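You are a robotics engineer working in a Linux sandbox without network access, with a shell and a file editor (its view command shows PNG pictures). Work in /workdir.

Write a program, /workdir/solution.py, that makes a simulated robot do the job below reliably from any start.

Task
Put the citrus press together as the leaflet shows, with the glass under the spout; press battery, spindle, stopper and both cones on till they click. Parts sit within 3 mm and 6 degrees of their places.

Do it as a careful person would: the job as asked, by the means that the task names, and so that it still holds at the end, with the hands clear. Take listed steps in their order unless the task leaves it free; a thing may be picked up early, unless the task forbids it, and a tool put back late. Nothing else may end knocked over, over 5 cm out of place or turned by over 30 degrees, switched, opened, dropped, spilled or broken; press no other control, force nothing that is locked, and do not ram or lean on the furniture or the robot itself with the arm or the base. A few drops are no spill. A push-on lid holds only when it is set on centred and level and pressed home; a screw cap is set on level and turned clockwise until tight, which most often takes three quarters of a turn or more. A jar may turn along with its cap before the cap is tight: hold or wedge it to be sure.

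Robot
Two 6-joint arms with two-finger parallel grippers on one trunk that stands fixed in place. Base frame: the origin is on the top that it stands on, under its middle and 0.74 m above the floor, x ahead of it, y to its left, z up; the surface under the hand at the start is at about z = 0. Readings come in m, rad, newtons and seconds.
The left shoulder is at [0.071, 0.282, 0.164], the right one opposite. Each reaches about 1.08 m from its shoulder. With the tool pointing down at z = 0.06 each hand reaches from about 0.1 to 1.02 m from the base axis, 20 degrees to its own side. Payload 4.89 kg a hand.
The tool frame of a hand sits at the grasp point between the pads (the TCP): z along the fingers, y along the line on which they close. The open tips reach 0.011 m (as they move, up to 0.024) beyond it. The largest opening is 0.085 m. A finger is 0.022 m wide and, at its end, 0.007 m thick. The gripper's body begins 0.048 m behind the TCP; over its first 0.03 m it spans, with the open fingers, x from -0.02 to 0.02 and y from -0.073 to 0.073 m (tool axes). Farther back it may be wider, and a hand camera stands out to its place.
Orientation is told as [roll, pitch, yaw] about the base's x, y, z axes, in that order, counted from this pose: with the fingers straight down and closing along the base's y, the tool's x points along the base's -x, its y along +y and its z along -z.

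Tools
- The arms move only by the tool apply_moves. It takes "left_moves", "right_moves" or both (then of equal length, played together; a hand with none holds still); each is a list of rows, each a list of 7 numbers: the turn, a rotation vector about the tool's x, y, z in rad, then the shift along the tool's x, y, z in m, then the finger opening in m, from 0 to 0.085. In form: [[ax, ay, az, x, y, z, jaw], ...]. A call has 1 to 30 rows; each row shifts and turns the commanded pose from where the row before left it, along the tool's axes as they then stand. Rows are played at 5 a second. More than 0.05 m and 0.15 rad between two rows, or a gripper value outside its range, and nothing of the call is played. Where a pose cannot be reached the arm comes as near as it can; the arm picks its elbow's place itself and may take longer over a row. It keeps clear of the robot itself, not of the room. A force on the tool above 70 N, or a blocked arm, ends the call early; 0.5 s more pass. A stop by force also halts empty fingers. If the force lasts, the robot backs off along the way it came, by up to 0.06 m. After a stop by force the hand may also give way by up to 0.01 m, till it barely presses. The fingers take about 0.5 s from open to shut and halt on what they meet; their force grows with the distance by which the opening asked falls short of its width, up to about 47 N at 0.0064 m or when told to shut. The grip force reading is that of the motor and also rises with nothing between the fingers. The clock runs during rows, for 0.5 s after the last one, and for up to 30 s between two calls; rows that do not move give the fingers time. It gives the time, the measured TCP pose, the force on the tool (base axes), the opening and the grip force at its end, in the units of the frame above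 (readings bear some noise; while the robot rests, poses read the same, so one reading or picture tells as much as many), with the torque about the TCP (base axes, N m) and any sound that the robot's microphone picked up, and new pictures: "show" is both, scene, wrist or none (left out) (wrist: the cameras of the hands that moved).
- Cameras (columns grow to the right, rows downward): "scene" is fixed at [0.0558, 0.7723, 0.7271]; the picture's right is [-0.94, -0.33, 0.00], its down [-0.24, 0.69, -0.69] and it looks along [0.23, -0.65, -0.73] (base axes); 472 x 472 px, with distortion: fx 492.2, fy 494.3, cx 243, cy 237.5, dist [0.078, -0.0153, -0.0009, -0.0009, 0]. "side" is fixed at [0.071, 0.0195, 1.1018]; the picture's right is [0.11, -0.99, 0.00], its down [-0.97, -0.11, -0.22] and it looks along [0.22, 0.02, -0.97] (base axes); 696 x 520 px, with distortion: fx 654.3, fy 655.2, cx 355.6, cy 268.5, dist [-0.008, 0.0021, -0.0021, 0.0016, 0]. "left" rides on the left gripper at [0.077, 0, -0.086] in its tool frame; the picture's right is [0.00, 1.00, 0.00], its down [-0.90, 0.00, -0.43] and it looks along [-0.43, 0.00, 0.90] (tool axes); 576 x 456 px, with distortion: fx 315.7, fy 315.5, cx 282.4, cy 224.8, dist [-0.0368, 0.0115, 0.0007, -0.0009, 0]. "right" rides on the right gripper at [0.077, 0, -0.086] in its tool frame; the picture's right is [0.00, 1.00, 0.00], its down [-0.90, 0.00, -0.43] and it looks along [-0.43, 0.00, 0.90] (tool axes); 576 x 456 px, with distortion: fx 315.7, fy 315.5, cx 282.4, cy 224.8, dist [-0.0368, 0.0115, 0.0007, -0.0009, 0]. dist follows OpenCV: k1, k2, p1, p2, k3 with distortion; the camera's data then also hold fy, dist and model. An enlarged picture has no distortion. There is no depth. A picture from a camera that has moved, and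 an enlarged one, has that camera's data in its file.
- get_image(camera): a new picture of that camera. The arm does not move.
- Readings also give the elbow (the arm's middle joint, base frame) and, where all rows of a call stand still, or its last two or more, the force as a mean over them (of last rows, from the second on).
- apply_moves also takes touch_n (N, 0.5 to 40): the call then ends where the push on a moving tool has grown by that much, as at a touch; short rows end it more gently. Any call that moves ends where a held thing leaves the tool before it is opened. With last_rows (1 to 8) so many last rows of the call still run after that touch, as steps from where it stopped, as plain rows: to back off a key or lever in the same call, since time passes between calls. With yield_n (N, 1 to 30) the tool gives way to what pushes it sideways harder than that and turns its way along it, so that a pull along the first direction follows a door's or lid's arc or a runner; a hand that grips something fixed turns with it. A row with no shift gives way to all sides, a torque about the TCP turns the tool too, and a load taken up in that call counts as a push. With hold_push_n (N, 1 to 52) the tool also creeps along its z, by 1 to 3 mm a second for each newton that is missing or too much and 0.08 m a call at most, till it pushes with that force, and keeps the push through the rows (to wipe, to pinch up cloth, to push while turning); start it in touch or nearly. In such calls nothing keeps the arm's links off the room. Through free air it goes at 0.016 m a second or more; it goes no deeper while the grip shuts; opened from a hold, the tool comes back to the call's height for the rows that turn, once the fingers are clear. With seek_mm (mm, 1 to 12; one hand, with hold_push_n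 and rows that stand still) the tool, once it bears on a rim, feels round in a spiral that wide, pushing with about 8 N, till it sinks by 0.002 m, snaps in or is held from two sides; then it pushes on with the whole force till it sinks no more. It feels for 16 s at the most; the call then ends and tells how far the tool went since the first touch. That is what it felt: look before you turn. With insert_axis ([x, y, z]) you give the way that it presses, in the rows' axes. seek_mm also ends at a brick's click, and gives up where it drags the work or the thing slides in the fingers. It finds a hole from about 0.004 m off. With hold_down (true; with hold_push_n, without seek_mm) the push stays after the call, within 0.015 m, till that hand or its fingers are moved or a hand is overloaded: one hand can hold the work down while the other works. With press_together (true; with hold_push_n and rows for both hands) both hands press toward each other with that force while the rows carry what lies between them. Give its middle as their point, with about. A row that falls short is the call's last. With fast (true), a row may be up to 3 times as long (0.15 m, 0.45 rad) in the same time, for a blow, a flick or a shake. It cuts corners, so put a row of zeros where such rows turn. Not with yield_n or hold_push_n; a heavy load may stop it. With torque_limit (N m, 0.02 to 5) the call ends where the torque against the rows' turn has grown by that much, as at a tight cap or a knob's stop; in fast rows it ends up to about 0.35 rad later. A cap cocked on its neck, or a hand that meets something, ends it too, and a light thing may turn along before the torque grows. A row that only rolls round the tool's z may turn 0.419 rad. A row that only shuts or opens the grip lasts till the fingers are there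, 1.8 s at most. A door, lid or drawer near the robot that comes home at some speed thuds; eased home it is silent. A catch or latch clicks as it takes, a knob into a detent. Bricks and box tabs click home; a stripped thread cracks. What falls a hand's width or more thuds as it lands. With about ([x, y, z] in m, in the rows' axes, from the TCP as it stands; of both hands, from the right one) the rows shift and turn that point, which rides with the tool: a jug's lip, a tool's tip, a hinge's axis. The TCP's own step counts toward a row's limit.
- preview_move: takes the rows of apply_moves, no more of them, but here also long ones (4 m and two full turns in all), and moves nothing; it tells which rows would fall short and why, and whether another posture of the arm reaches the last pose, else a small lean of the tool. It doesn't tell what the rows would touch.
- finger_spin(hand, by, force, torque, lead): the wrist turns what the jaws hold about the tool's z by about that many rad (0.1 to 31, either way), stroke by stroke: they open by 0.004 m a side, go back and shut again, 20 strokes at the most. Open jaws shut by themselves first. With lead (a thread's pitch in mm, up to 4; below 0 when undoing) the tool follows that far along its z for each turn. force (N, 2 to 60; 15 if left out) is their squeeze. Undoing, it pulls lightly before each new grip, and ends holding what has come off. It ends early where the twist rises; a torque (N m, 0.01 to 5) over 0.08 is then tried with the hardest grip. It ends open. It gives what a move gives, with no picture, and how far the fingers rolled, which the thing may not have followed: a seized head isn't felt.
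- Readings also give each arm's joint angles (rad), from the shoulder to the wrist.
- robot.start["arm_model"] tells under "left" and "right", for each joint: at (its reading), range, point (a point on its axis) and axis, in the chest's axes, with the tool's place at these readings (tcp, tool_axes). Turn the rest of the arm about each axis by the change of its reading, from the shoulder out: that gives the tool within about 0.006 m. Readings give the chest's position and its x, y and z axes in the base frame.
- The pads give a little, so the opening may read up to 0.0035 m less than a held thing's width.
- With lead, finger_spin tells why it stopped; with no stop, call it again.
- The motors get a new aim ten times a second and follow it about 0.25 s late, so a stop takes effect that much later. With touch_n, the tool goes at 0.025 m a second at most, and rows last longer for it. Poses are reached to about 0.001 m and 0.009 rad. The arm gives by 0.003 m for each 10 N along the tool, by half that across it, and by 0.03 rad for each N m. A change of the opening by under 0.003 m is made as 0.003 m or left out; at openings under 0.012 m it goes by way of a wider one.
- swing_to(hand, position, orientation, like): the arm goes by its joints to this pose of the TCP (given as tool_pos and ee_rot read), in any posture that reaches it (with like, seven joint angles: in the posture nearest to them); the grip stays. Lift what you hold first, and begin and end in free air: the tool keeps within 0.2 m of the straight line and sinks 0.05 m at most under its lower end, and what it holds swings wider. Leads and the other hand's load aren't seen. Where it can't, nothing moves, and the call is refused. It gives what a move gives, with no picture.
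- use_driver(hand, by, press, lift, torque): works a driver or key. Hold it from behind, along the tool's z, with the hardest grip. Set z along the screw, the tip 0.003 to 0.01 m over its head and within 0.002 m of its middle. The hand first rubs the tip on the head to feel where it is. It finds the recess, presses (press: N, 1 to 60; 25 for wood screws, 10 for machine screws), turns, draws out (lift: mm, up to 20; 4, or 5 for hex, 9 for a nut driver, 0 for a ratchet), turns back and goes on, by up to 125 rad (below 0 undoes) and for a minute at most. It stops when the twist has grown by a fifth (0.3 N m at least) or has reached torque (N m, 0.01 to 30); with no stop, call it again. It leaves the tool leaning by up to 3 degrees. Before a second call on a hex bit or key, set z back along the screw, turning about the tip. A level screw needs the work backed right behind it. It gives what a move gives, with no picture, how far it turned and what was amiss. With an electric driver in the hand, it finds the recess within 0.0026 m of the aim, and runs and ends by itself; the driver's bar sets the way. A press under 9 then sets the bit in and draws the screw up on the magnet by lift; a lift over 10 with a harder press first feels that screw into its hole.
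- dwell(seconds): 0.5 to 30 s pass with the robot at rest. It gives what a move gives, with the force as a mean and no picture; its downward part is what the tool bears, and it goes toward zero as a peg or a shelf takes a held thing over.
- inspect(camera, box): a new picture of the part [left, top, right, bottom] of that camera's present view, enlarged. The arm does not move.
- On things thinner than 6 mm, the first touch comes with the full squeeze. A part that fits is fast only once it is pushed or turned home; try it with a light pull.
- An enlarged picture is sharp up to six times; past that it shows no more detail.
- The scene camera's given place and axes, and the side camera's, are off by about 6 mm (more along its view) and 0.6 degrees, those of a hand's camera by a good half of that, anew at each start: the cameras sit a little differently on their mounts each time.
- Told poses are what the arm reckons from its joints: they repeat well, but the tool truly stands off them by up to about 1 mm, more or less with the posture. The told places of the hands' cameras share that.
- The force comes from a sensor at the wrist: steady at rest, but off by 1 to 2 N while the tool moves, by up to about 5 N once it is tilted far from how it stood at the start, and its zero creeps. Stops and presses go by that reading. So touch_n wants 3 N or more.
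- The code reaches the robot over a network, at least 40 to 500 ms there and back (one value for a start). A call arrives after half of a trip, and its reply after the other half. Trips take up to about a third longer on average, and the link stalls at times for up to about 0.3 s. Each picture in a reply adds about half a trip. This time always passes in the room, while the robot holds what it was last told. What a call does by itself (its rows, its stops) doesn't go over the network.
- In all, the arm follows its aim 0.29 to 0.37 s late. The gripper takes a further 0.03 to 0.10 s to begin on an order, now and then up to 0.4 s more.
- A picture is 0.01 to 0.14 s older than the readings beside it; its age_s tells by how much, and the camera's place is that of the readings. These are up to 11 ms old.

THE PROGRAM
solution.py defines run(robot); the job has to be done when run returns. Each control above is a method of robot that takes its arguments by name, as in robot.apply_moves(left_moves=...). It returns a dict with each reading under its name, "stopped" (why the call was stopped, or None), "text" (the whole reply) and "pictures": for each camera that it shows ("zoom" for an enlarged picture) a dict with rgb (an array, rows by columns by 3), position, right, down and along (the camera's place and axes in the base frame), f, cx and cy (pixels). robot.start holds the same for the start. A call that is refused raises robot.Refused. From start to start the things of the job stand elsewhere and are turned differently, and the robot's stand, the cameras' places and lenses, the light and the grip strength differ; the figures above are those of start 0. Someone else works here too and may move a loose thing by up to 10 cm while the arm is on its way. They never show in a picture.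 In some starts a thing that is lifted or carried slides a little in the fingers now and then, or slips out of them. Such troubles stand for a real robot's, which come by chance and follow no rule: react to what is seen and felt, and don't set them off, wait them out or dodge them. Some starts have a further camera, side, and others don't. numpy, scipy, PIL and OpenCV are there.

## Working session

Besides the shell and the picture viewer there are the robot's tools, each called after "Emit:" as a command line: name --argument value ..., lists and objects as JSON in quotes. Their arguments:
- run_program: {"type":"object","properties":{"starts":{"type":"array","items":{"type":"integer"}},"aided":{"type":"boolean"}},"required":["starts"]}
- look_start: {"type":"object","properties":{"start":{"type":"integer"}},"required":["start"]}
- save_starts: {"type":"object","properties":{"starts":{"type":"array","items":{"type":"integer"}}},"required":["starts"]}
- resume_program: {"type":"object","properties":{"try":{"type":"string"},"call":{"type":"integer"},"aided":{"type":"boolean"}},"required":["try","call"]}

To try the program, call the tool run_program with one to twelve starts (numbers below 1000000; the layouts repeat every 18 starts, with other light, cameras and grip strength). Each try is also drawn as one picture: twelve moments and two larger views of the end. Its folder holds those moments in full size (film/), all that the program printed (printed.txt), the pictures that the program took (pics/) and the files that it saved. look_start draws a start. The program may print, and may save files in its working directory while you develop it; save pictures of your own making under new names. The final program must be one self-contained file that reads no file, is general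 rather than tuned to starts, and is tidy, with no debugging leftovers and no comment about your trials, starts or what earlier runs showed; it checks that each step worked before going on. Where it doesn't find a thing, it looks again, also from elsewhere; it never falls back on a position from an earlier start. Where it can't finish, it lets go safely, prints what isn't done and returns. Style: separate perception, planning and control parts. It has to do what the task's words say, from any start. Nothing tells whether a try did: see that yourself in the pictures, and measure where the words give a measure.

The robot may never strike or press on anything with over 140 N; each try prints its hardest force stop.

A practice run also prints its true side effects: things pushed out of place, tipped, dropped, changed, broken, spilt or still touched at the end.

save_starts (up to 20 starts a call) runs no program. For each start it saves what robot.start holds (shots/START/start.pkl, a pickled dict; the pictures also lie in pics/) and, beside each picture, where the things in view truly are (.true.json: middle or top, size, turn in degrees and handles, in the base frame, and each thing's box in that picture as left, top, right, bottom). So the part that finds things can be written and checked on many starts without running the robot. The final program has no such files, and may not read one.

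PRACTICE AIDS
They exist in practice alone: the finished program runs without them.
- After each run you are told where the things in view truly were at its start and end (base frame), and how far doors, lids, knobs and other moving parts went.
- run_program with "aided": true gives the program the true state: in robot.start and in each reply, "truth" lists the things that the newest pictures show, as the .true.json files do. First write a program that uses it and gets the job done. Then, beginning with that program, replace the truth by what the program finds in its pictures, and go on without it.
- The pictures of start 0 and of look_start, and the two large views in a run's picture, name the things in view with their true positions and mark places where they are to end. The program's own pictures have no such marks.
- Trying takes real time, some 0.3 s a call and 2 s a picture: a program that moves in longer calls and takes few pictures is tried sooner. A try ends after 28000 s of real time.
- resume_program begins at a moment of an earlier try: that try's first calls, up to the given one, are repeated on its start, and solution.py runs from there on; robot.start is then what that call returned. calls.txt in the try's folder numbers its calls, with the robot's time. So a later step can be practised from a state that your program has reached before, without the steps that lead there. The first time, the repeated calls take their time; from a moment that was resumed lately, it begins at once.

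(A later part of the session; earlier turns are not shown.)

```bash
cd /workdir/dev; cat s3_perception.py
```

```text
# ======================================================================================
# Perception: pictures of the hand cameras, and shapes fitted to their edges
# ======================================================================================

def ramp(values, start, end):
    return np.clip((values - start) / (end - start), 0, 1)


# How much a pixel is of a colour, from its log brightness and its log red and log blue over green.
TINTS = {
    "red": lambda light, r, b: ramp(r + b, 0.15, 0.55),
    "yellow": lambda light, r, b: ramp(b, -0.5, -0.75) * ramp(r + 0.31 * b, 0.06, -0.06),
    "orange": lambda light, r, b: ramp(b, -0.5, -0.7) * ramp(r + 0.31 * b, -0.06, 0.06),
    "blue": lambda light, r, b: ramp(b - r, 0.36, 0.56),
    "dark": lambda light, r, b: ramp(light - np.median(light), 0.3, -0.3) * ramp(b - r, 0.56, 0.36),
    "plain": lambda light, r, b: ramp(b - r, -0.34, -0.16),
}
VIVID = ("red", "yellow", "orange", "blue")


def sample(image, pixels):
    """The image's values at an array of pixel places."""
    flat = np.float32(pixels).reshape(-1, pixels.shape[-2], 2)
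    values = cv2.remap(image, flat, None, cv2.INTER_LINEAR, borderMode=cv2.BORDER_REPLICATE)
    return values.reshape(*pixels.shape[:-1], *image.shape[2:])


def edge_energy(tensor, normals):
    """From a structure tensor: the squared contrast across an edge with this normal, and along it."""
    nx, ny = normals[..., 0], normals[..., 1]
    across = tensor[..., 0] * nx * nx + 2 * tensor[..., 1] * nx * ny + tensor[..., 2] * ny * ny
    return across, tensor[..., 0] + tensor[..., 2] - across


class Mount:
    """How a hand's camera truly sits on the tool."""

    def __init__(self):
        self.pose = CAMERA_MOUNT
        self.anchored = False

    def anchor(self, view):
        """Shift the camera so that it sees the open fingers' pads where they are."""
        axes = view.pose[:3, :3]
        starts = [Fit(shifted(view.tool, along * MM * axes[:, 2]), 0) for along in (0, -7, 7)]
        found = best_fit(PAD_EDGES, starts, [view], freedom((3, 3, 4), (0.3, 0.3, 0.3), axes))
        log("pads", found.score, change(frame(), inv(view.tool) @ found.pose))  # DEV
        if found.score > 0.65:
            self.pose, self.anchored = inv(found.pose) @ view.pose, True

    def align(self, views):
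        """Turn the camera about the pads so that the rays to matching features meet."""
        finder, matcher = cv2.SIFT_create(2500, contrastThreshold=0.012), cv2.BFMatcher()
        features = []
        for view in views:
            points, codes = finder.detectAndCompute(cv2.cvtColor(view.rgb, cv2.COLOR_RGB2GRAY), view.open_area)
            if len(points) > 10:
                pixels = np.array([point.pt for point in points]) - 0.25
                features.append((view, np.c_[(pixels - view.centre) / view.focal, np.ones(len(pixels))], codes))

        def meet(mount, a, b, rays_a, rays_b):
            a, b = a.tool @ mount, b.tool @ mount
            rays_a, rays_b = rays_a @ a[:3, :3].T, rays_b @ b[:3, :3].T
            sides = np.stack([rays_a, -rays_b, unit(np.cross(rays_a, rays_b))], 2)
            lengths = np.linalg.inv(sides) @ (b[:3, 3] - a[:3, 3])
            return lengths[:, 2] / MM, a[:3, 3] + rays_a * lengths[:, :1]

        pairs = []
        for k, (a, rays_a, codes_a) in enumerate(features):
            for b, rays_b, codes_b in features[:k]:
                found = [m for m, n in matcher.knnMatch(codes_a, codes_b, 2) if m.distance < 0.75 * n.distance]
                if len(found) >= 6 and gap(a.tool, b.tool)[0] > 0.03:
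                    first, second = rays_a[[m.queryIdx for m in found]], rays_b[[m.trainIdx for m in found]]
                    misses, places = meet(self.pose, a, b, first, second)
                    keep = np.flatnonzero((np.abs(misses) < 12) & (np.abs(places[:, 2] - 0.05) < 0.08))[:80]
                    pairs.append((a, b, first[keep], second[keep]))
        if sum(len(pair[2]) for pair in pairs) < 30:
            return

        def mount(v):
            return shifted(turned(self.pose, v[3:] * 0.006, PAD_EDGES.middle), v[:3] * 3 * MM * (not self.anchored))

        def misfit(v, scale):
            misses = np.concatenate([meet(mount(v), *pair)[0] for pair in pairs])
            return np.r_[np.sign(misses) * np.sqrt(np.log1p((misses / scale) ** 2)), 2 * v]

        state = np.zeros(6)
        for scale in (3.0, 1.0):
            state = least_squares(misfit, state, args=(scale,)).x
        log("align", np.median(np.abs(misfit(state, 1.0))), change(CAMERA_MOUNT, mount(state)))  # DEV
        self.pose = mount(state)


@dataclass
class Outline:
    """Where a shape's edges should lie in a picture."""
    places: np.ndarray
    pixels: np.ndarray
    normals: np.ndarray         # outward, in the picture
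    outward: np.ndarray         # the same directions in space
    grain: np.ndarray           # the size of a pixel there
    owners: np.ndarray


class View:
    """An undistorted picture of a hand's camera. masked: what rides with the tool and hides the view."""

    BINS = 8

    def __init__(self, picture, mount, tool, masked):
        self.rgb, self.mount = np.ascontiguousarray(picture["rgb"]), mount
        self.focal, self.centre = picture["f"], np.array([picture["cx"], picture["cy"]])
        self.size = np.array(self.rgb.shape[1::-1])
        self.tool, self.masked = tool, masked
        self.tint_maps = {}

    @property
    def pose(self):
        return self.tool @ self.mount.pose

    def project(self, points):
        local = apply(inv(self.pose), points)
        depth = np.maximum(local[..., 2:], 0.01)
        return local[..., :2] / depth * self.focal + self.centre, depth[..., 0]

    def index(self, pixels):
        """Where pixels lie in a flattened picture; those outside go to its border."""
        columns, rows = (np.clip(pixels[..., k] + 0.5, 0, self.size[k] - 1).astype(np.int32) for k in (0, 1))
        return rows * int(self.size[0]) + columns

    def shows(self, pixels):
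        """Which pixels are in the picture and not on the fingers."""
        return self.open_area.ravel()[self.index(pixels)] > 0

    def covered_by(self, things):
        """The pixels that these shapes, taken solid by solid as convex, may cover."""
        mask = np.zeros(self.rgb.shape[:2], np.uint8)
        for shape, pose in things:
            for solid in shape.solids:
                pixels = np.clip(self.project(apply(pose, solid.corners()))[0], -1e4, 1e4)
                cv2.fillConvexPoly(mask, cv2.convexHull(pixels.astype(np.int32)), 255)
        return mask

    @cached_property
    def open_area(self):
        return np.pad(255 - self.covered_by(self.masked)[4:-4, 4:-4], 4)

    def unexplained(self, known):
        """The open part of the picture that none of the known things covers."""
        return (self.open_area > 0) & (cv2.dilate(self.covered_by(known), None, iterations=2) == 0)

    @cached_property
    def tensor(self):
        tone = cv2.GaussianBlur(np.log(np.float32(self.rgb) + 25), (0, 0), 0.7)
        light = tone.mean(2, keepdims=True)
        tone = np.concatenate([light, 1.2 * (tone - light)], 2)
        dx, dy = (cv2.Scharr(tone, -1, *order, scale=1 / 32) for order in ((1, 0), (0, 1)))
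        tensor = np.stack([(dx * dx).sum(2), (dx * dy).sum(2), (dy * dy).sum(2)], 2)
        return tensor / (4 * np.median(tensor[..., 0] + tensor[..., 2]) + 2e-5)

    @cached_property
    def responses(self):
        """For each direction of the normal, how plainly an edge runs within a few pixels."""
        tensor, layers = cv2.GaussianBlur(self.tensor, (0, 0), 1.0), []
        for angle in np.arange(self.BINS) * np.pi / self.BINS:
            across, along = edge_energy(tensor, np.float32([math.cos(angle), math.sin(angle)]))
            layer = np.maximum(across - 2 * along, 0) / (across + along + 1)
            layers.append(cv2.GaussianBlur(cv2.dilate(layer, np.ones((3, 3))), (0, 0), 1.0))
        return np.uint8(255 * np.array(layers))

    @cached_property
    def colours(self):
        tone = np.log(cv2.GaussianBlur(np.float32(self.rgb), (0, 0), 1.0) + 6)
        return tone.mean(2), tone[..., 0] - tone[..., 1], tone[..., 2] - tone[..., 1]

    @cached_property
    def gleam(self):
        """How much each pixel lies on a narrow streak that is whiter than what lies beside it."""
        size = int(np.clip(0.016 * self.focal * -self.pose[2, 2] / self.pose[2, 3], 7, 61))
        blue = np.log(cv2.GaussianBlur(np.float32(self.rgb[..., 2]), (0, 0), size / 16) + 6)
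        disc = cv2.getStructuringElement(cv2.MORPH_ELLIPSE, (size, size))
        return cv2.dilate(ramp(cv2.morphologyEx(blue, cv2.MORPH_TOPHAT, disc), 0.1, 0.35), np.ones((size // 4,) * 2))

    def tint(self, name):
        if name not in self.tint_maps:
            self.tint_maps[name] = np.float32(TINTS[name](*self.colours))
        return self.tint_maps[name]

    def outline(self, shape, pose, spacing, hiders=()):
        eye = self.pose[:3, 3]
        places, tangents, normals, owners = shape.outline(apply(inv(pose), eye), spacing)
        places, tangents, normals = apply(pose, places), tangents @ pose[:3, :3].T, normals @ pose[:3, :3].T
        pixels, depth = self.project(places)
        keep = self.shows(pixels)
        for other, at in hiders:
            rays, centre = unit(eye - places), apply(at, other.middle) - places
            near = np.flatnonzero(keep & (np.linalg.norm(np.cross(rays, centre), axis=1) < other.radius))
            if len(near):
                lifted = places[near] + 1.0 * MM * rays[near] + 0.3 * MM * normals[near]
                keep[near] = ~other.hides(apply(inv(at), lifted), apply(inv(at), eye))
        outward = unit(np.cross(tangents, places - eye))
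        outward *= np.where((outward * normals).sum(1) < 0, -1, 1)[:, None]
        across = unit(self.project(places + 0.1 * MM * outward)[0] - pixels)
        return Outline(*(a[keep] for a in (places, pixels, across, outward, depth / self.focal, owners)))

    def colour_match(self, shape, outline, pixels, offset):
        """How well the colours on both sides of edges at pixels (..., outline points, 2) suit the shape."""
        match = np.ones(pixels.shape[:-1], np.float32)
        steps = outline.normals * np.maximum(offset / outline.grain, 2.5)[:, None]
        for owner, name in enumerate(shape.tints):
            own = outline.owners == owner
            if own.any():
                inner, outer = (sample(self.tint(name), pixels[..., own, :] + s * steps[own]) for s in (-1, 1))
                match[..., own] = 0.1 + 0.9 * np.maximum(inner - 0.6 * outer, 0)
        return match

    def edges_near(self, shape, outline, reach, most=6):
        """The strongest edges across each outline point: their offsets outward, and their strengths."""
        steps = np.arange(-1 - math.ceil(reach / outline.grain.min() / 0.7), 0)
        steps = 0.7 * np.r_[steps, 0, -steps[::-1]]
        pixels = outline.pixels + steps[:, None, None] * outline.normals
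        sideways = 1.5 * outline.normals[:, ::-1] * [1, -1]
        tensor = sum(sample(self.tensor, pixels + s * sideways) for s in (-1, 0, 1)) / 3
        across, along = edge_energy(tensor, outline.normals)
        before, here, after = np.sqrt(np.maximum([across[:-2], across[1:-1], across[2:]], 0))
        strength = (np.maximum(across - 2 * along, 0) / (across + along + 1))[1:-1]
        strength *= (here >= before) & (here > after) & self.shows(pixels[1:-1])
        if not shape.flutes:            # fluted flanks take on the colour of what is round them
            strength *= self.colour_match(shape, outline, pixels[1:-1], MM)
        offsets = steps[1:-1, None] + 0.35 * (before - after) / np.minimum(before - 2 * here + after, -1e-6)
        best = np.argsort(-strength, axis=0)[:most]
        return (np.take_along_axis(offsets, best, 0) * outline.grain).T, np.take_along_axis(strength, best, 0).T


@dataclass
class Fit:
    pose: np.ndarray
    score: float                # the share of the outline that lies on edges
    count: int = 0              # how many outline points were in view


def freedom(shift, turn, axes=np.eye(3)):
    """How far a pose may be off (one sigma) along and about these axes, as columns of twists."""
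    twists = np.zeros((6, 6))
    twists[:3, :3], twists[3:, 3:] = axes * np.array(shift) * MM, axes * np.radians(turn)
    return twists[:, np.abs(twists).sum(0) > 0]


def fit(shape, start, views, twists, hiders=()):
    """The pose near start at which the shape's outline lies best on the edges of the views."""
    middle = apply(start, shape.middle)
    spacing = np.clip(shape.radius / 14, 1 * MM, 8 * MM)
    sway = (np.linalg.norm(twists[:3], axis=0) + shape.radius * np.linalg.norm(twists[3:], axis=0)).max()
    free = twists.shape[1]
    state = np.zeros(free + 2 * len(views))     # the pose, then a slight shift of each picture
    random = np.random.default_rng(0)
    score, count = 0.0, 0

    def posed():
        twist = twists @ state[:free]
        return shifted(turned(start, twist[3:], middle), twist[:3])

    for reach, scatter in ((min(2 * sway, 16 * MM), 0.9), (min(sway, 5 * MM), 0.25), (1.5 * MM, 0)):
        pose, reach, blocks = posed(), max(reach, 1.5 * MM), []
        for k, view in enumerate(views):
            outline = view.outline(shape, pose, spacing, hiders)
            if len(outline.places) > 5:
                slopes = np.zeros((len(outline.places), len(state)))
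                levers = np.cross(outline.places - apply(pose, shape.middle), outline.outward)
                slopes[:, :free] = np.c_[outline.outward, levers] @ twists
                here = slopes @ state
                slopes[:, free + 2 * k:free + 2 * k + 2] = outline.normals * 0.2 * MM * (len(views) > 1)
                offsets, strengths = view.edges_near(shape, outline, reach + 2 * outline.grain.max())
                blocks.append((slopes, offsets + here[:, None], strengths, outline.grain))
        if not blocks:
            return Fit(start, 0.0)
        slopes, offsets, strengths, grain = (np.float32(np.concatenate(a)) for a in zip(*blocks))
        states = np.tile(state, (24 if scatter else 1, 1))
        states[1:, :free] += scatter * random.normal(size=(len(states) - 1, free))
        for tolerance in np.geomspace(max(reach / 6, 0.5 * MM), 0.3 * MM, 8):
            sigma = np.hypot(math.hypot(tolerance, shape.flutes), 0.7 * grain)
            misses = offsets - np.float32(states @ slopes.T)[..., None]
            votes = strengths * np.exp(-0.5 * (misses / sigma[:, None]) ** 2)
            total = votes.sum(2)
            weights = 0.3 * total / (total + 0.15) / sigma ** 2
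            pull = weights * (votes * misses).sum(2) / (total + 1e-9)
            normal = (slopes.T * weights[:, None]) @ slopes + np.eye(len(state))
            states += np.linalg.solve(normal, (pull @ slopes - states)[..., None])[..., 0]
        support = votes.max(2).sum(1)
        best = np.argmax(support - 0.5 * (states ** 2).sum(1))
        state, score, count = states[best], support[best] / len(slopes), len(slopes)
    return Fit(posed(), float(score), count)


def refit(shape, start, views, tight, loose, hiders=()):
    """Fit a shape that has most likely stayed near start, but may have moved."""
    near, far = (fit(shape, start, views, twists, hiders) for twists in (tight, loose))
    return fit(shape, far.pose, views, tight, hiders) if far.score > 1.2 * near.score + 0.02 else near


def sweep(shape, poses, views, reach, step=3 * MM, masks=None):
    """Slide each pose over the table by up to reach. Returns the best of each, the best first.

    masks: for each view, the pixels that count.
    """
    ticks = np.arange(-reach, reach + step / 2, step)
    shifts = np.stack([*np.meshgrid(ticks, ticks), np.zeros((len(ticks),) * 2)], 2).reshape(-1, 3)
    spacing, found = np.clip(shape.radius / 7, 2 * MM, 20 * MM), []
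    for pose in poses:
        total, count, most = np.zeros(len(shifts)), np.zeros(len(shifts)), 1
        for view, mask in zip(views, masks or [view.open_area > 0 for view in views]):
            pixel, depth = view.project(apply(pose, shape.middle))
            if (np.abs(pixel - view.size / 2) > view.size / 2 + 0.5 * shape.radius / depth * view.focal).any():
                continue
            outline = view.outline(shape, pose, spacing)
            if len(outline.places) < 6:
                continue
            local = (np.float32(apply(inv(view.pose), outline.places)).T[:, None]
                     + np.float32(shifts @ view.pose[:3, :3]).T[..., None])
            pixels = np.moveaxis(local[:2] * (view.focal / local[2]) + np.float32(view.centre)[:, None, None], 0, 2)
            index = view.index(pixels)
            bins = np.round(np.arctan2(*outline.normals.T[::-1]) / np.pi * View.BINS).astype(int) % View.BINS
            counts = mask.ravel()[index]
            values = view.responses.ravel()[index + bins * mask.size] * counts
            if shape.tints:
                values = values * view.colour_match(shape, outline, pixels, 2.5 * MM)
            total, count, most = total + values.sum(1) / 255, count + counts.sum(1), max(most, len(bins))
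        scores = total / (count + most + 10)
        found.append(Fit(shifted(pose, shifts[scores.argmax()]), scores.max()))
    return sorted(found, key=lambda f: -f.score)


def distinct(fits, shape, apart, most):
    """The best fits that lie apart from each other."""
    kept = []
    for one in sorted(fits, key=lambda f: -f.score):
        middle = apply(one.pose, shape.middle)
        if len(kept) < most and all(np.linalg.norm(middle - apply(k.pose, shape.middle)) > apart for k in kept):
            kept.append(one)
    return kept


def grid(area, step):
    """Places on the table that cover area = (x from, x to, y from, y to)."""
    xs, ys = (np.arange(a + step / 2, b + step / 2, step) for a, b in (area[:2], area[2:]))
    return np.stack([*np.meshgrid(xs, ys, indexing="ij"), np.zeros((len(xs), len(ys)))], 2)


def peaks(views, layers, area, height, size, most):
    """The places at a height where the views agree that their layers are high over a patch of this size."""
    step = 3 * MM
    places = grid(area, step) + height * Z
    total, count = np.zeros(places.shape[:2]), np.zeros(places.shape[:2])
    for view, layer in zip(views, layers):
        pixels = view.project(places)[0]
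        shown = view.shows(pixels)
        total += np.sqrt(cv2.GaussianBlur(sample(layer, pixels) * shown, (0, 0), size / 3 / step)) * shown
        count += shown
    level = cv2.GaussianBlur(total / (count + 0.7), (0, 0), 1.5)
    tops = (level == cv2.dilate(level, np.ones((11, 11)))) & (level > max(0.4 * level.max(), 0.03))
    return list(places[tops][np.argsort(-level[tops])][:most])


def resting(shape, axes, place, floor):
    """The pose with these axes that is centred over place and has its lowest point on the floor."""
    origin = place - axes[:, 2] * shape.middle[2]
    return frame([*origin[:2], floor - (shape.points @ axes[2]).min()], axes)


def rest_axes(part, tilts, step):
    """The ways a part can lie on a level top with its axis at these tilts, every step degrees round."""
    found = []
    for tilt in tilts:
        upright = tilt in (0, 180)
        span = 360 if not upright else 360 // part.symmetry if part.symmetry else 1
        found += [Rotation.from_euler("yz", [tilt, yaw], degrees=True).as_matrix() for yaw in range(0, span, step)]
    return found


TABLE = (0.07, 0.58, -0.66, 0.62)       # where things may stand: x from, x to, y from, y to
LEVEL = freedom((3, 3, 2), (0, 0, 5))
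ASKEW = freedom((3, 3, 3), (9, 9, 7))
SURE = 0.27                             # the least score at which a fit is believed
CERTAIN = 0.6                           # a score that no other way of lying is likely to beat


def around(place, reach):
    return (max(place[0] - reach, TABLE[0]), min(place[0] + reach, TABLE[1]), place[1] - reach, place[1] + reach)


def scan(shape, views, area, floor, yaws=(0,), most=4, tile=0.088, masks=None):
    """The likeliest poses of an upright shape anywhere in the area."""
    poses = [resting(shape, rot(math.radians(yaw) * Z), place, floor)
             for place in grid(area, tile).reshape(-1, 3) for yaw in yaws]
    return distinct(sweep(shape, poses, views, tile / 2, 4 * MM, masks), shape, shape.radius / 2, most)


def best_fit(shape, starts, views, twists, hiders=()):
    fits = [fit(shape, start.pose, views, twists, hiders) for start in starts]
    return max(fits, key=lambda f: f.score, default=Fit(frame(), 0.0))


def find_base(views, area=TABLE):
    body = Shape(*BASE.solids[1:4])
    poses = [rough.pose @ frame(axes=rot(yaw * Z))
             for rough in scan(body, views, area, body.low[2], most=2) for yaw in np.radians(range(0, 360, 10))]
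    return best_fit(BASE, sweep(BASE, poses, views, 3 * MM)[:3], views, LEVEL)


def find_boards(views, known):
    starts = scan(BOARD, views, (0.22, 0.44, -0.52, 0.5), 0, yaws=(-9, -3, 3, 9), tile=0.11)
    fits = distinct([fit(BOARD, s.pose, views, LEVEL, known) for s in starts], BOARD, 0.25, 2)
    return [f.pose for f in fits if f.score > SURE]


def in_the_open(shape, pose, views, masks):
    """The share of a shape that lies in the masks of the views, in the view where that is greatest."""
    points = apply(pose, shape.points)
    return max(mask.flat[view.index(view.project(points)[0])].mean() for view, mask in zip(views, masks))


def find_sockets(views, known, boards):
    masks = [view.unexplained(known) for view in views]
    starts = [start for board in boards
              for start in scan(SOCKET, views, around(board[:3, 3], 0.13), BOARD_TOP, most=6, masks=masks)]
    fits = [fit(SOCKET, start.pose, views, LEVEL) for start in starts]
    fits = [f for f in fits if f.score > SURE and in_the_open(SOCKET, f.pose, views, masks) > 0.8]
    return [f.pose for f in distinct(fits, SOCKET, 0.03, 2)]


def find_leaflet(views, known):
    poses = [frame(place, rot(math.radians(yaw) * Z)) @ LEAFLET_UPRIGHT
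             for place in grid((0.41, 0.62, -0.3, 0.3), 0.1).reshape(-1, 3) for yaw in (-8, -4, 0, 4, 8)]
    found = best_fit(LEAFLET, sweep(LEAFLET, poses, views, 0.05, 4 * MM)[:4], views, LEVEL, known)
    return found.pose if found.score > SURE else None


def find_right_end(views):
    """How far to the right the table's wood is seen to go."""
    places = grid((0.2, 0.56, -0.9, -0.5), 0.01)
    wood, seen = np.zeros((2, places.shape[1]))
    for view in views:
        pixels = view.project(places)[0]
        seen += view.shows(pixels).sum(0)
        wood += (view.shows(pixels) & (sample(view.tint("plain"), pixels) < 0.5)).sum(0)
    return places[0, (seen >= 8) & (wood > 0.85 * seen), 1].min(initial=-0.5)


def settle(part, start, views, hiders=()):
    """Fit a loose part closely; it is taken to lie level unless a tilt fits clearly better."""
    askew = fit(part.shape, start, views, ASKEW, hiders)
    up = askew.pose[2, :3]
    options = [axes[2] for axes in rest_axes(part, part.rests + part.stopovers + (180,), 360)]
    if part.symmetry == 2:
        options += [option * [-1, -1, 1] for option in options]
    elif not part.symmetry:
        options = [[*(unit(up[:2]) * math.hypot(*option[:2])), option[2]] for option in options]
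    nearest = max(options, key=lambda option: up @ option)
    levelled = turned(askew.pose, turn_between(askew.pose[:3, :3] @ nearest, Z), apply(askew.pose, part.shape.middle))
    level = fit(part.shape, levelled, views, LEVEL, hiders)
    return askew if askew.score > 1.08 * level.score else level


def turned_to_spout(part, found, views, hiders):
    """The fit of a round part with a spout, turned about its axis to where the views show that."""
    bowl, spout = Shape(part.shape.solids[0]), Shape(*part.shape.solids[1:])
    starts = [found.pose @ frame(axes=rot(angle * Z)) for angle in np.radians(range(0, 360, 8))]
    fits = [fit(spout, start, views, freedom((0.7, 4, 0.7), (0, 0, 2), start[:3, :3]), [*hiders, (bowl, found.pose)])
            for start in starts]
    merits = [f.score * f.count / (f.count + 60) for f in fits]
    log("spout", merits[0], max(merits), 8 * np.argmax(merits), max(merits[4:-3]))  # DEV
    if max(merits) < 1.2 * merits[0]:
        return found
    angle = heading(apply(inv(found.pose) @ fits[np.argmax(merits)].pose, spout.middle))
    return fit(part.shape, found.pose @ frame(axes=rot(angle * Z)), views, freedom((1, 1, 1), (1, 1, 1)), hiders)


def gleams(points, views, masks):
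    """Whether most of these points gleam, as far as they lie in the masks of the views."""
    indices = [view.index(view.project(points)[0]) for view in views]
    values = np.concatenate([view.gleam.flat[k][mask.flat[k]] for view, mask, k in zip(views, masks, indices)])
    return values.sum() > 0.6 * len(values)


def find_part(part, views, known, area=TABLE, floor=6 * MM, enough=1.25 * SURE):
    """The best guess at a loose part that lies on a floor in the area.

    known: the other things there. enough: the score at which no more is tried.
    """
    shape, masks = part.shape, None
    if shape.tints:
        layers = [view.tint(shape.tints[0]) * (view.covered_by([k for k in known if k[0] is LEAFLET]) == 0)
                  for view in views]
    else:
        masks = [view.unexplained(known if floor < BOARD_TOP else []) for view in views]
        layers = [np.float32(view.gleam if part.shiny else (view.responses.max(0) / 255) ** 3) * mask
                  for view, mask in zip(views, masks)]
    places = peaks(views, layers, area, floor + min(part.height / 2, 12 * MM), 0.02, 3 if shape.tints else 8)
    if not shape.tints and part.rests[0] == 0:
        places = [f.pose[:3, 3] for f in scan(shape, views, area, floor, masks=masks)] + places

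    def plausible(pose):
        return (abs(apply(pose, shape.points)[:, 2].min() - floor) < 11 * MM
                and (masks is None or in_the_open(shape, pose, views, masks) > 0.6)
                and (not part.shiny or gleams(apply(pose, along_line(0 * Z, part.height * Z, 3 * MM)), views, masks)))

    best = Fit(frame(), 0.0)
    for tilts, step, tried in ((part.rests, 15, places[:4 if part.rests[0] == 0 else None]),
                               (part.upsets + (15, 22), 30, places)):
        starts = []
        for place in tried:
            for tilt in tilts:
                poses = [resting(shape, axes, place, floor) for axes in rest_axes(part, [tilt], step)]
                starts += sweep(shape, poses, views, 15 * MM if step == 15 else 33 * MM, masks=masks)[:2]
        starts = sorted((f for f in starts if plausible(f.pose)), key=lambda f: -f.score)
        for start in starts[:5]:
            if start.score > 0.6 * starts[0].score:
                found = settle(part, start.pose, views, known)
                found.score += 0.1 * part.shiny
                if found.score > best.score and plausible(found.pose):
                    best = found
        if best.score > enough:
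            break
    return best


def misplacement(part, pose):
    """How far a part at a pose in the base's frame is off its seat: sideways, upward, and by what angle."""
    if part.turns_over and pose[2, 2] < 0:
        pose = pose @ frame(part.height * Z, DOWN)
    offset = apply(pose, part.height / 2 * Z) - part.height / 2 * Z - np.array(part.seat) * MM
    span = 2 * np.pi / max(part.symmetry, 1)
    twist = abs((heading(pose[:3, 0]) + span / 2) % span - span / 2) if part.symmetry else 0.0
    return math.hypot(*offset[:2]), offset[2], math.degrees(math.hypot(angle_between(pose[:3, 2], Z), twist))
```

```bash
cd /workdir/dev; cat s4_planning.py
```

```text
# ======================================================================================
# Planning: what is where, free paths, grasps
# ======================================================================================

PARKED = np.array([0.0, -0.25, 1.15, 0.9, np.pi / 2, 0.0])
STAND = Shape(box((-115, 70), (-55, 55), (0, 130)), box((-75, 5), (-18, 18), (130, 300)),
              box((-120, -35), (-18, 18), (300, 480)), box((-175, -75), (-18, 18), (480, 720)),
              box((-270, -50), (-100, 100), (720, 950)))


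class World:
    """What is known of the table: the press, the loose parts and whatever else is in the way."""

    def __init__(self):
        self.current = False            # whether all this may still be trusted
        self.base = None
        self.loose = {}                 # name: pose in the robot's frame
        self.fitted = {}                # name: pose in the base's frame
        self.boards, self.sockets = [], []
        self.leaflet = None
        self.shunned = []               # hands and tool poses at which something went wrong
        self.caution = 0.0              # more room for the arms to keep from themselves, after they have balked
        self.right_end, self.left_end, self.far_end = -0.58, 0.68, 0.68

    def press(self):
        """The base and what has been put on it, as shapes with their poses."""
        if self.base is None:
            return []
        return [(BASE, self.base)] + [(PART[n].shape, self.base @ p) for n, p in self.fitted.items()]

    def fixtures(self):
        things = [(STAND, frame())] + [(BOARD, p) for p in self.boards] + [(SOCKET, p) for p in self.sockets]
        if self.leaflet is None:
            return things + [(Shape(box((440, 750), (-600, 600), (0, 270))), frame())]
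        return things + [(LEAFLET, self.leaflet)]

    def grounded(self, part, pose):
        """A measured pose, moved up or down a little so that the part touches what it lies on."""
        points = apply(pose, part.shape.points)
        heights = points[:, 2].copy()
        for board in self.boards:
            heights -= BOARD_TOP * (polygon_distance(apply(inv(board), points)[:, :2], BOARD.solids[0].plan) < -MM)
        return shifted(pose, -np.clip(heights.min(), -3 * MM, 3 * MM) * Z) if heights.min() < 6 * MM else pose

    def obstacles(self, without=None):
        """All that is in the way, but for one shape."""
        things = self.fixtures() + [(PART[name].shape, pose) for name, pose in self.loose.items()]
        things += self.press() or [(Shape(box((100, 500), (-600, 600), (0, 120))), frame())]
        return [(shape, pose) for shape, pose in things if shape is not without]

    def hiders(self, without=None):
        """What has been found and may hide things, but for one shape."""
        things = [(PART[name].shape, pose) for name, pose in self.loose.items()] + self.press()
        things += [(SOCKET, pose) for pose in self.sockets] + [(LEAFLET, self.leaflet)]
        return [(shape, pose) for shape, pose in things if shape is not without and pose is not None]


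def clearances(points, room, obstacles, most=0.03):
    """For each point, how much more than its room it has to the table and the obstacles, up to most."""
    slack = np.minimum(points[:, 2] - room, most)
    low, high = points.min(0) - room.max() - most, points.max(0) + room.max() + most
    for shape, pose in obstacles:
        middle = apply(pose, shape.middle)
        if np.linalg.norm(middle - np.clip(middle, low, high)) < shape.radius:
            local = apply(inv(pose), points)
            near = np.flatnonzero(np.maximum(shape.low - local, local - shape.high).max(1) < room + most)
            if len(near):
                slack[near] = np.minimum(slack[near], shape.distance(local[near]) - room[near])
    return slack


@dataclass
class Transfer:
    """A way for one hand to take a part and bring it to its seat, or to a rest on the table."""
    cost: float
    hand: str
    grip: Grip
    opening: float
    pick: np.ndarray                    # tool poses
    place: np.ndarray
    rest: np.ndarray = None             # the part's pose there, unless it goes to its seat


@dataclass
class Load:
    """A part in a hand."""
    part: Part
    in_tool: np.ndarray
    transfer: Transfer
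    planned: np.ndarray                 # how it lay in the tool for that transfer; None once that is void

    @property
    def as_planned(self):
        if self.planned is None:
            return False
        middle = self.part.shape.middle
        shift = np.linalg.norm(apply(self.in_tool, middle) - apply(self.planned, middle))
        return shift < 3 * MM and angle_between(self.in_tool[:3, 2], self.planned[:3, 2]) < math.radians(6)


class Planner:
    def __init__(self, world, start):
        self.world = world
        self.chains = {hand: Chain(hand, start) for hand in HANDS}
        self.random = np.random.default_rng(0)

    def hand_slack(self, tools, opening, obstacles, load=None, most=0.03):
        """For each tool pose, the spare room of the gripper and its load; below zero they touch."""
        spheres = hand_spheres(opening)
        centres, room = spheres[:, :3], spheres[:, 3] + spheres[:, 4]
        if load is not None:
            centres = np.r_[centres, apply(load.in_tool, load.part.shape.points)]
            room = np.r_[room, np.zeros(len(load.part.shape.points))]
        tools = np.reshape(tools, (-1, 4, 4))
        points = centres @ tools[:, :3, :3].transpose(0, 2, 1) + tools[:, None, :3, 3]
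        slack = clearances(points.reshape(-1, 3), np.tile(room, len(tools)), obstacles, most)
        return slack.reshape(len(tools), -1).min(1)

    def body(self, hand, qs):
        """Coarse spheres round an arm and its gripper: centres, radii, links (4 is the gripper)."""
        centres, radii, links, tools = self.chains[hand].link_spheres(qs)
        gripper = np.array([(0, 0, -0.11, 0.05), (0.08, 0, -0.095, 0.03), (0, 0.04, -0.06, 0.04),
                            (0, -0.04, -0.06, 0.04), (0, 0.03, -0.005, 0.03), (0, -0.03, -0.005, 0.03)])
        carried = gripper[:, :3] @ tools[:, :3, :3].transpose(0, 2, 1) + tools[:, None, :3, 3]
        return np.concatenate([centres, carried], 1), np.r_[radii, gripper[:, 3]], np.r_[links, [4] * len(gripper)]

    def arm_slack(self, hand, qs, obstacles, other=PARKED):
        """For each posture, the spare room of the links: to things, walls, themselves and the other arm."""
        qs = np.atleast_2d(qs)
        valid = ~np.isnan(qs[:, 0])
        result = np.full(len(qs), -1.0)
        if not valid.any():
            return result
        centres, radii, links = self.body(hand, qs[valid])
        count = len(centres)

        def apart(a, ra, b, rb):
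            distances = np.linalg.norm(a[:, :, None] - b[:, None], axis=3) - ra[:, None] - rb
            return distances.reshape(count, -1).min(1)

        outer = (links > 0) & (links < 4)
        things = clearances(centres[:, outer].reshape(-1, 3), np.tile(radii[outer] + 0.008, count), obstacles)
        walls = np.minimum.reduce([centres[..., 1] - self.world.right_end, self.world.left_end - centres[..., 1],
                                   self.world.far_end - centres[..., 0]]) - radii
        theirs, their_radii, _ = self.body(other_hand(hand), other)
        own = np.minimum.reduce([
            apart(centres, radii, theirs, their_radii) - 0.05,
            apart(centres[:, links >= 2], radii[links >= 2], centres[:, links == 0], radii[links == 0]) - 0.026,
            apart(centres[:, links == 4], radii[links == 4], centres[:, links == 1], radii[links == 1]) - 0.026])
        result[valid] = np.minimum.reduce([things.reshape(count, -1).min(1), walls.min(1), own - self.world.caution])
        return result

    def route(self, hand, start, goal, opening, load=None, other=PARKED):
        """Postures to pass on a free way from start to goal, or None."""
        chain = self.chains[hand]
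        obstacles = self.world.obstacles()

        def slack(qs):
            return np.minimum(self.hand_slack(chain.forward(qs), opening, obstacles, load) - 0.015,
                              self.arm_slack(hand, qs, obstacles, other))

        ends = chain.forward([start, goal])[:, :3, 3]
        tight = np.minimum(slack(np.array([start, goal])), 0) - 0.001

        def free(a, b):
            qs = np.linspace(a, b, 2 + int(np.abs(b - a) @ [30, 30, 22, 14, 10, 5]))
            away = np.linalg.norm(chain.forward(qs)[:, None, :3, 3] - ends, axis=2)
            allowed = np.minimum(tight * np.clip(1.5 - away / 0.12, 0, 1), 0).min(1)
            return bool((slack(qs) >= allowed).all())

        if free(start, goal):
            return [goal]
        poses = chain.forward([start, goal, (start + goal) / 2])
        vias = [*chain.inverse([raised(poses, rise * Z) for rise in (0.06, 0.12, 0.2)] + [backed(poses, 0.1)]),
                PARKED, np.r_[start[:3], goal[3:]], np.r_[goal[:3], start[3:]]]
        for spread in (0.35, 0.25, 0.6):
            strays = start + (goal - start) * self.random.random((50, 1)) + self.random.normal(0, spread, (50, 6))
            vias += list(np.clip(strays, chain.low, chain.high))
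        vias = [q for q in vias if not np.isnan(q[0])]
        vias[:60] = sorted(vias[:60], key=lambda q: np.linalg.norm(q - start) + np.linalg.norm(q - goal))
        trees = [[start]], [[goal]]             # the free ways found so far, from either end
        for via in (q for q in vias if slack(q[None])[0] >= 0.004):
            nearest = [tree[:1] + sorted(tree[1:], key=lambda way: effort(way[-1], via))[:3] for tree in trees]
            there, back = (next((way + [via] for way in ways if free(way[-1], via)), None) for ways in nearest)
            if there and back:
                return there[1:] + back[-2::-1]
            for tree, way in zip(trees, (there, back)):
                tree += [way] if way else []
        return None

    def posture_slack(self, hand, tools, obstacles, other=PARKED):
        """Joint angles for tool poses, and the spare room of the links in each."""
        qs = self.chains[hand].inverse(tools)
        return qs, self.arm_slack(hand, qs, obstacles, other)

    def viewpoints(self, hand, now, shape, pose, count, distance, opening, hiders):
        """Free tool poses, near each other, from which the camera sees a shape from different sides."""
        middle = apply(pose, shape.middle)
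        tools = np.array([looking_at(middle, *np.radians([azimuth, elevation]), distance)
                          for azimuth in range(0, 360, 20) for elevation in (42, 55, 70, 85)])
        obstacles = self.world.obstacles()
        qs, slack = self.posture_slack(hand, tools, obstacles)
        free = np.flatnonzero((slack > 0.005) & (self.hand_slack(tools, opening, obstacles) > 0.018))
        eyes = (tools @ CAMERA_MOUNT)[:, :3, 3]
        points = apply(pose, shape.points[::7])
        hidden = np.zeros(len(tools))
        for other, at in hiders:
            if np.linalg.norm(apply(at, other.middle) - middle) < other.radius + 0.12:
                local = apply(inv(at), points)
                hidden[free] += [other.hides(local, apply(inv(at), eyes[k])).mean() for k in free]
        rays, chosen = unit(eyes - middle), []
        while len(chosen) < count and len(free):
            alike = np.max([rays[free] @ rays[k] for k in chosen] + [np.full(len(free), 0.6)], 0)
            costs = effort(now, qs[free]) + 8 * hidden[free] + 12 * alike + 2 * np.abs(rays[free, 2] - 0.8)
            chosen.append(free[costs.argmin()])
            now, free = qs[chosen[-1]], free[free != chosen[-1]]
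        return list(tools[chosen])


def effort(a, b):
    """How much of a move lies between postures."""
    return np.abs(b - a) @ [1.0, 1.0, 0.8, 0.5, 0.5, 0.3]


def other_hand(hand):
    return HANDS[1 - HANDS.index(hand)]


def looking_at(target, azimuth, elevation, distance):
    """The tool pose whose camera sees the target clear of the fingers, from this side and height."""
    along = -(math.cos(elevation) * (math.cos(azimuth) * X + math.sin(azimuth) * Y) + math.sin(elevation) * Z)
    right = math.sin(azimuth) * X - math.cos(azimuth) * Y
    axes = np.stack([right, np.cross(along, right), along], 1) @ rot([-0.22, 0, 0])
    return frame(target - distance * along, axes) @ inv(CAMERA_MOUNT)


APPROACH = 0.045                        # the straight run of the fingers to a part and away from it
RISE = 0.022                            # how far a part is first lifted straight up
LIFT = 0.06


@dataclass(frozen=True, eq=False)
class Grasps:
    """Grasps of a part from one direction that differ in how far the fingers reach."""
    grip: Grip
    tools: np.ndarray                   # the tool's poses in the part's frame
    costs: np.ndarray

    @property
    def lean(self):
        """0 for fingers straight down the part's axis, 1 for fingers across it."""
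        return 1 + self.tools[0, 2, 2]


@cache
def grasps_of(part):
    """The grasps of a part, up to its symmetry."""
    found = []
    for grip in part.grips:
        centre, half = (grip.low + grip.high) / 2, (grip.high - grip.low) / 2
        line = np.outer(np.linspace(-half, half, 40), Z)
        spheres = hand_spheres((grip.width + 4.5) * MM)
        for azimuth, side, pitch in product(grip.azimuths or (0,), (1, -1) if grip.wall else (0,), grip.pitches):
            y = rot(math.radians(azimuth) * Z) @ X
            z = rot(math.radians(pitch) * y) @ -Z
            x = np.cross(y, z)
            across, aside = abs(x[2]), 13 * x[2] * grip.by_corner
            deepest, options = half * abs(z[2]) + 8 * across - 2.3 * grip.by_corner, []
            for depth in np.arange(deepest, -8, -1.0 - half / 20):
                covered = (line @ z < depth - 2.5 * across ** 4) & (np.abs(line @ x - aside) < 11)
                contact, bite = 2 * half * covered.mean(), depth + half * abs(z[2])
                tips = (centre * Z + side * grip.wall * y + depth * z + aside * x) * MM
                tool = frame(tips - tip_reach(grip.width * MM) * z, np.stack([x, y, z], 1))
                room = part.shape.distance(apply(tool, spheres[:, :3])) - spheres[:, 3] - spheres[:, 4]
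                if contact > min(0.9 * half, 7) and room.min() > 0:
                    firmness = min(contact / min(2 * half, 16), bite / 6, 1)
                    options.append((tool, grip.cost + 4 * (1 - firmness) + 0.02 * (deepest - depth)))
            if options:
                found.append(Grasps(grip, *map(np.array, zip(*options))))
    return sorted(found, key=lambda grasps: grasps.costs.min() + 3 * grasps.lean)


def alike_poses(part, pose, step=15):
    """The poses in which a part looks as it does in this one."""
    if part.turns_over and pose[2, 2] < 0:
        pose = pose @ frame(part.height * Z, DOWN)
    if not part.symmetry:
        pose = pose @ frame(axes=rot(heading(pose[2, :3]) * Z))
    return pose @ np.array([frame(axes=rot(math.radians(angle) * Z))
                            for angle in range(0, 360, 360 // part.symmetry if part.symmetry else step)])


def drop_offset(part, tool, seat):
    """From its seat to where a part is let go, for a tool pose that holds it in that seat."""
    aside, up = part.drop or (0, 0)
    closing = tool[:3, 1]
    return (aside * np.sign((tool - seat)[:3, 3] @ closing) * closing + up * Z) * MM


def way_in(part, base):
    """Offsets from its seat at which a part stops on its way in: high above, hovering, just clear."""
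    outward = base[:3, :3] @ unit([*part.seat[:2], 0])
    clear = (part.entry + 2) * MM
    high = max(clear + 0.045, 0.165 - part.seat[2] * MM if not outward.any() else 0.07)
    return high * Z + 0.025 * outward, (clear + 0.008) * Z + 0.004 * outward, clear * Z


def backed(tools, distance):
    return tools @ frame(-distance * Z)


def raised(tools, offset):
    return frame(offset) @ tools


def lifted(tools):
    """Where a hand has come clear with what it took at these poses."""
    return raised(backed(tools, APPROACH), RISE * Z)


class GraspPlanner:
    """Chooses the hand, the grasp and, where one grasp won't do, a rest for changing it."""

    def __init__(self, planner, part):
        self.planner, self.world, self.part = planner, planner.world, part
        self.obstacles = self.world.obstacles(without=part.shape)
        self.seatings = {}

    def rate(self, hand, tools, stops, leeway=0.0):
        """The cost of working at tool poses (depths, turns); infinite where something is in the way.

        stops: the poses passed, each as a shift, a distance back along the fingers and an opening.
        leeway: how much of the usual margins may be given up.
        """
        costs = np.where(tools[..., 2, 2] < -0.3, 1.5 * (1 + tools[..., 2, 2]) + 6 * tools[..., 2, 1] ** 2, np.inf)
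        for _, tool in (entry for entry in self.world.shunned if entry[0] == hand):
            costs += 1.5 * ((np.linalg.norm((tools - tool)[..., :3, 3], axis=2) < 0.03)
                            & ((tools * tool)[..., :3, :3].sum((2, 3)) > 2.8))
        for shift, back, _ in stops[:1] + stops[-2:]:
            live = np.flatnonzero(np.isfinite(costs[0]))
            if len(live):
                passed = raised(backed(tools[len(tools) // 2, live], back), shift)
                qs, slack = self.planner.posture_slack(hand, passed, self.obstacles)
                strain = 0.3 * ramp(slack, 0.025, 0) + 0.04 * effort(PARKED, qs)
                costs[:, live] += np.where(slack < -3 * leeway, np.inf, strain)
        room = np.full(costs.shape, 2 * MM)
        for shift, back, opening in stops:
            live = np.isfinite(costs) & (room >= -leeway)
            if live.any():
                passed = raised(backed(tools[live], back), shift)
                slack = self.planner.hand_slack(passed, opening, self.obstacles, most=2 * MM)
                room[live] = np.minimum(room[live], slack)
        return np.where(room < -leeway, np.inf, costs + 1.5 * ramp(room, 2 * MM, 0) - 3 * np.minimum(room, 0) / MM)

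    def picks(self, hand, pose, grasps, leeway=0.0):
        """For each of the grasps: the cost of taking the part with it, the tool's pose, the opening."""
        tools, width = alike_poses(self.part, pose) @ grasps.tools[:, None], grasps.grip.width * MM
        best, rows = np.full(tools.shape[:2], np.inf), np.arange(len(tools))
        openings = np.zeros(tools.shape[:2])
        for play, extra in zip(grasps.grip.plays, (0, 0.7, 2)):
            opening = min(width + play * MM, JAW_MAX)
            if best.min() > extra + 1.5:
                costs = extra + self.rate(hand, tools, [
                    (0 * Z, 0, width), (0 * Z, 0, opening), (0 * Z, 0.015, opening), (RISE * Z, 0, width),
                    (0 * Z, APPROACH, opening), (RISE * Z, APPROACH, width)], leeway)
                openings[costs < best], best = opening, np.minimum(best, costs)
        turns = best.argmin(1)
        return grasps.costs + best[rows, turns], tools[rows, turns], openings[rows, turns]

    def places(self, hand, poses, grasps, offsets, leeway=0.0):
        """For each of the grasps: the cost of leaving the part in one of the poses, and the tool's pose."""
        tools, width, release = poses @ grasps.tools[:, None], grasps.grip.width * MM, grasps.grip.release
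        costs = self.rate(hand, tools, [(0 * Z, 0, release), (-0.7 * MM * Z, 0, width), (0 * Z, 0.02, release),
                                        *[(offset, 0, width) for offset in offsets[::-1]], (0 * Z, APPROACH, release)],
                          leeway)
        return costs.min(1), tools[np.arange(len(tools)), costs.argmin(1)]

    def seating(self, hand, grasps):
        if (hand, grasps) not in self.seatings:
            seats = alike_poses(self.part, seat_pose(self.part, self.world.base))
            seats = seats @ frame(drop_offset(self.part, grasps.tools[0], frame()))
            costs, tools = self.places(hand, seats, grasps, way_in(self.part, self.world.base),
                                       2.5 * MM * bool(self.part.drop))
            self.seatings[hand, grasps] = costs + (4 if self.part.clicks else 2) * grasps.lean, tools
        return self.seatings[hand, grasps]

    def to_seat(self, pose, hands=HANDS, limit=np.inf, leeway=0.0):
        """The best transfer straight to the part's seat that costs less than limit, or None."""
        best = None
        for grasps, hand in product(grasps_of(self.part), hands):
            if grasps.costs.min() + 2 * grasps.lean < limit and grasps.lean < 0.7:
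                place_costs, places = self.seating(hand, grasps)
                if (grasps.costs + place_costs).min() < limit:
                    costs, picks, openings = self.picks(hand, pose, grasps, leeway)
                    k = (costs + place_costs).argmin()
                    if costs[k] + place_costs[k] < limit:
                        limit = costs[k] + place_costs[k]
                        best = Transfer(limit, hand, grasps.grip, openings[k], picks[k], places[k])
        return best

    def free_spots(self, near, count=3):
        """Level places with room all round, on a board or on the table."""
        places = grid((0.24, 0.46, -0.48, 0.48), 0.02).reshape(-1, 3)
        room, radius = np.full(len(places), 0.11), self.part.shape.radius
        for shape, pose in self.obstacles:
            if shape is BOARD:
                edge = polygon_distance(apply(inv(pose), places)[:, :2], shape.solids[0].plan)
                places[edge < 0, 2] = BOARD_TOP
                room[np.abs(edge) < radius + 0.008] = 0
            else:
                outline = cv2.convexHull(np.float32(apply(pose, shape.points)[:, :2]))[:, 0]
                room = np.minimum(room, polygon_distance(places[:, :2], outline))
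        merit = room - 0.08 * np.linalg.norm(places - near, axis=1) - 0.15 * np.abs(places[:, 0] - 0.34)
        spots = []
        for k in np.argsort(-merit):
            apart = all(np.linalg.norm(places[k] - spot) > 0.07 for spot in spots)
            if len(spots) < count and room[k] > radius + 0.012 and apart:
                spots.append(places[k])
        return spots

    def to_rest(self, takes, rest, limit):
        """The best transfer to a rest that costs less than limit, given the ways to take the part."""
        best = None
        for hand, grasps, costs, picks, openings in takes:
            if costs.min() < limit:
                place_costs, places = self.places(hand, alike_poses(self.part, rest), grasps, [LIFT * Z])
                k = (costs + place_costs).argmin()
                if costs[k] + place_costs[k] < limit:
                    limit = costs[k] + place_costs[k]
                    best = Transfer(limit, hand, grasps.grip, openings[k], picks[k], places[k],
                                    places[k] @ inv(grasps.tools[k]))
        return best

    def takes(self, pose, hands, leeway=0.0):
        """The ways to take the part, the cheapest first."""
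        takes = [(hand, grasps, *self.picks(hand, pose, grasps, leeway))
                 for grasps in grasps_of(self.part) for hand in hands]
        return sorted((take for take in takes if np.isfinite(take[2].min())), key=lambda take: take[2].min())

    def by_a_rest(self, takes, near, further):
        """The best transfer to a rest from which the part can go on, by further rests at most, or None."""
        best, limit = None, np.inf
        for spot in self.free_spots(near) if takes else ():
            for axes in rest_axes(self.part, self.part.stopovers, 45):
                rest = resting(self.part.shape, axes, spot, spot[2])
                onward = self.to_seat(rest, limit=limit - takes[0][2].min())
                leave = self.to_rest(takes, rest, limit - onward.cost if onward else np.inf) if onward or further else None
                if leave and not onward and not best:
                    onward = self.by_a_rest(self.takes(rest, HANDS), spot, further - 1)
                if leave and onward:
                    best, limit = leave, leave.cost + onward.cost
                    best.cost = limit
            if best:
                return best
        return None

    def plan(self, pose, hands=HANDS):
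        """The next transfer for the part as it lies now, or None."""
        level = self.world.grounded(self.part, pose)
        for leeway in (0.0, 2 * MM):
            transfer = self.to_seat(level, hands, leeway=leeway)
            if transfer is None:
                takes = self.takes(level, hands, leeway)
                transfer = self.by_a_rest(takes, level[:3, 3], 0) or self.by_a_rest(takes, level[:3, 3], 1)
            if transfer:
                transfer.pick = shifted(transfer.pick, pose[:3, 3] - level[:3, 3])
                return transfer
        return None

    def onward(self, load, seat_allowed):
        """A new transfer for a part as it lies in the hand, or None."""
        old, in_tool = load.transfer, load.in_tool
        if self.part.turns_over and in_tool[2, 2] > 0:
            in_tool = in_tool @ frame(self.part.height * Z, DOWN)
        grasps = Grasps(old.grip, inv(in_tool)[None], np.zeros(1))
        if seat_allowed:
            costs, places = self.seating(old.hand, grasps)
            if np.isfinite(costs[0]):
                return Transfer(costs[0], old.hand, old.grip, old.opening, old.pick, places[0])
        takes = [(old.hand, grasps, grasps.costs, [old.pick], [old.opening])]
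        return self.by_a_rest(takes, old.pick[:3, 3], 0) or self.by_a_rest(takes, old.pick[:3, 3], 1)

    def best_of(self, tools, stops, costs):
        """The hand and the tool pose, out of these with their own costs, that are best to work at, or None."""
        costs = np.array([self.rate(hand, np.array([tools]), stops)[0] for hand in HANDS]) + costs
        hand, k = np.unravel_index(costs.argmin(), costs.shape)
        return (HANDS[hand], tools[k]) if np.isfinite(costs.min()) else None

    def pressing(self, top):
        """A hand and a tool pose that have the shut fingertips just over a point, or None."""
        tools, costs = [], []
        for lean, yaw in product((0, 15, -15, 30, -30), range(0, 360, 15)):
            axes = rot(math.radians(yaw) * Z) @ DOWN @ rot(math.radians(lean) * Y)
            tip = np.array([-7 * MM * np.sign(axes[2, 0]) * bool(lean), 3.5 * MM, tip_reach(0)])
            tools.append(frame(top + 5 * MM * Z - axes @ tip, axes))
            costs.append(20 * (1 + axes[2, 2]))
        return self.best_of(tools, [(0 * Z, 0, 0.0), (APPROACH * Z, 0, 0.0)], costs)

    def centring(self, seat, side, wide, narrow):
        """A hand and a tool pose whose fingers, closing from wide to narrow, push a part from this side to its seat."""
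        tools, costs = [], []
        for veer, flip in product((0, 15, -15, 30, -30), (0, 180)):
            axes = rot((heading(side) + math.radians(veer + flip + 90)) * Z) @ DOWN
            tools.append(frame(seat[:3, 3] - 0.7 * MM * unit(side) + (tip_reach(narrow) + 2 * MM) * Z, axes))
            costs.append(abs(veer) / 15)
        return self.best_of(tools, [(0 * Z, 0, narrow), (0 * Z, 0, wide), (LIFT * Z, 0, wide)], costs)
```

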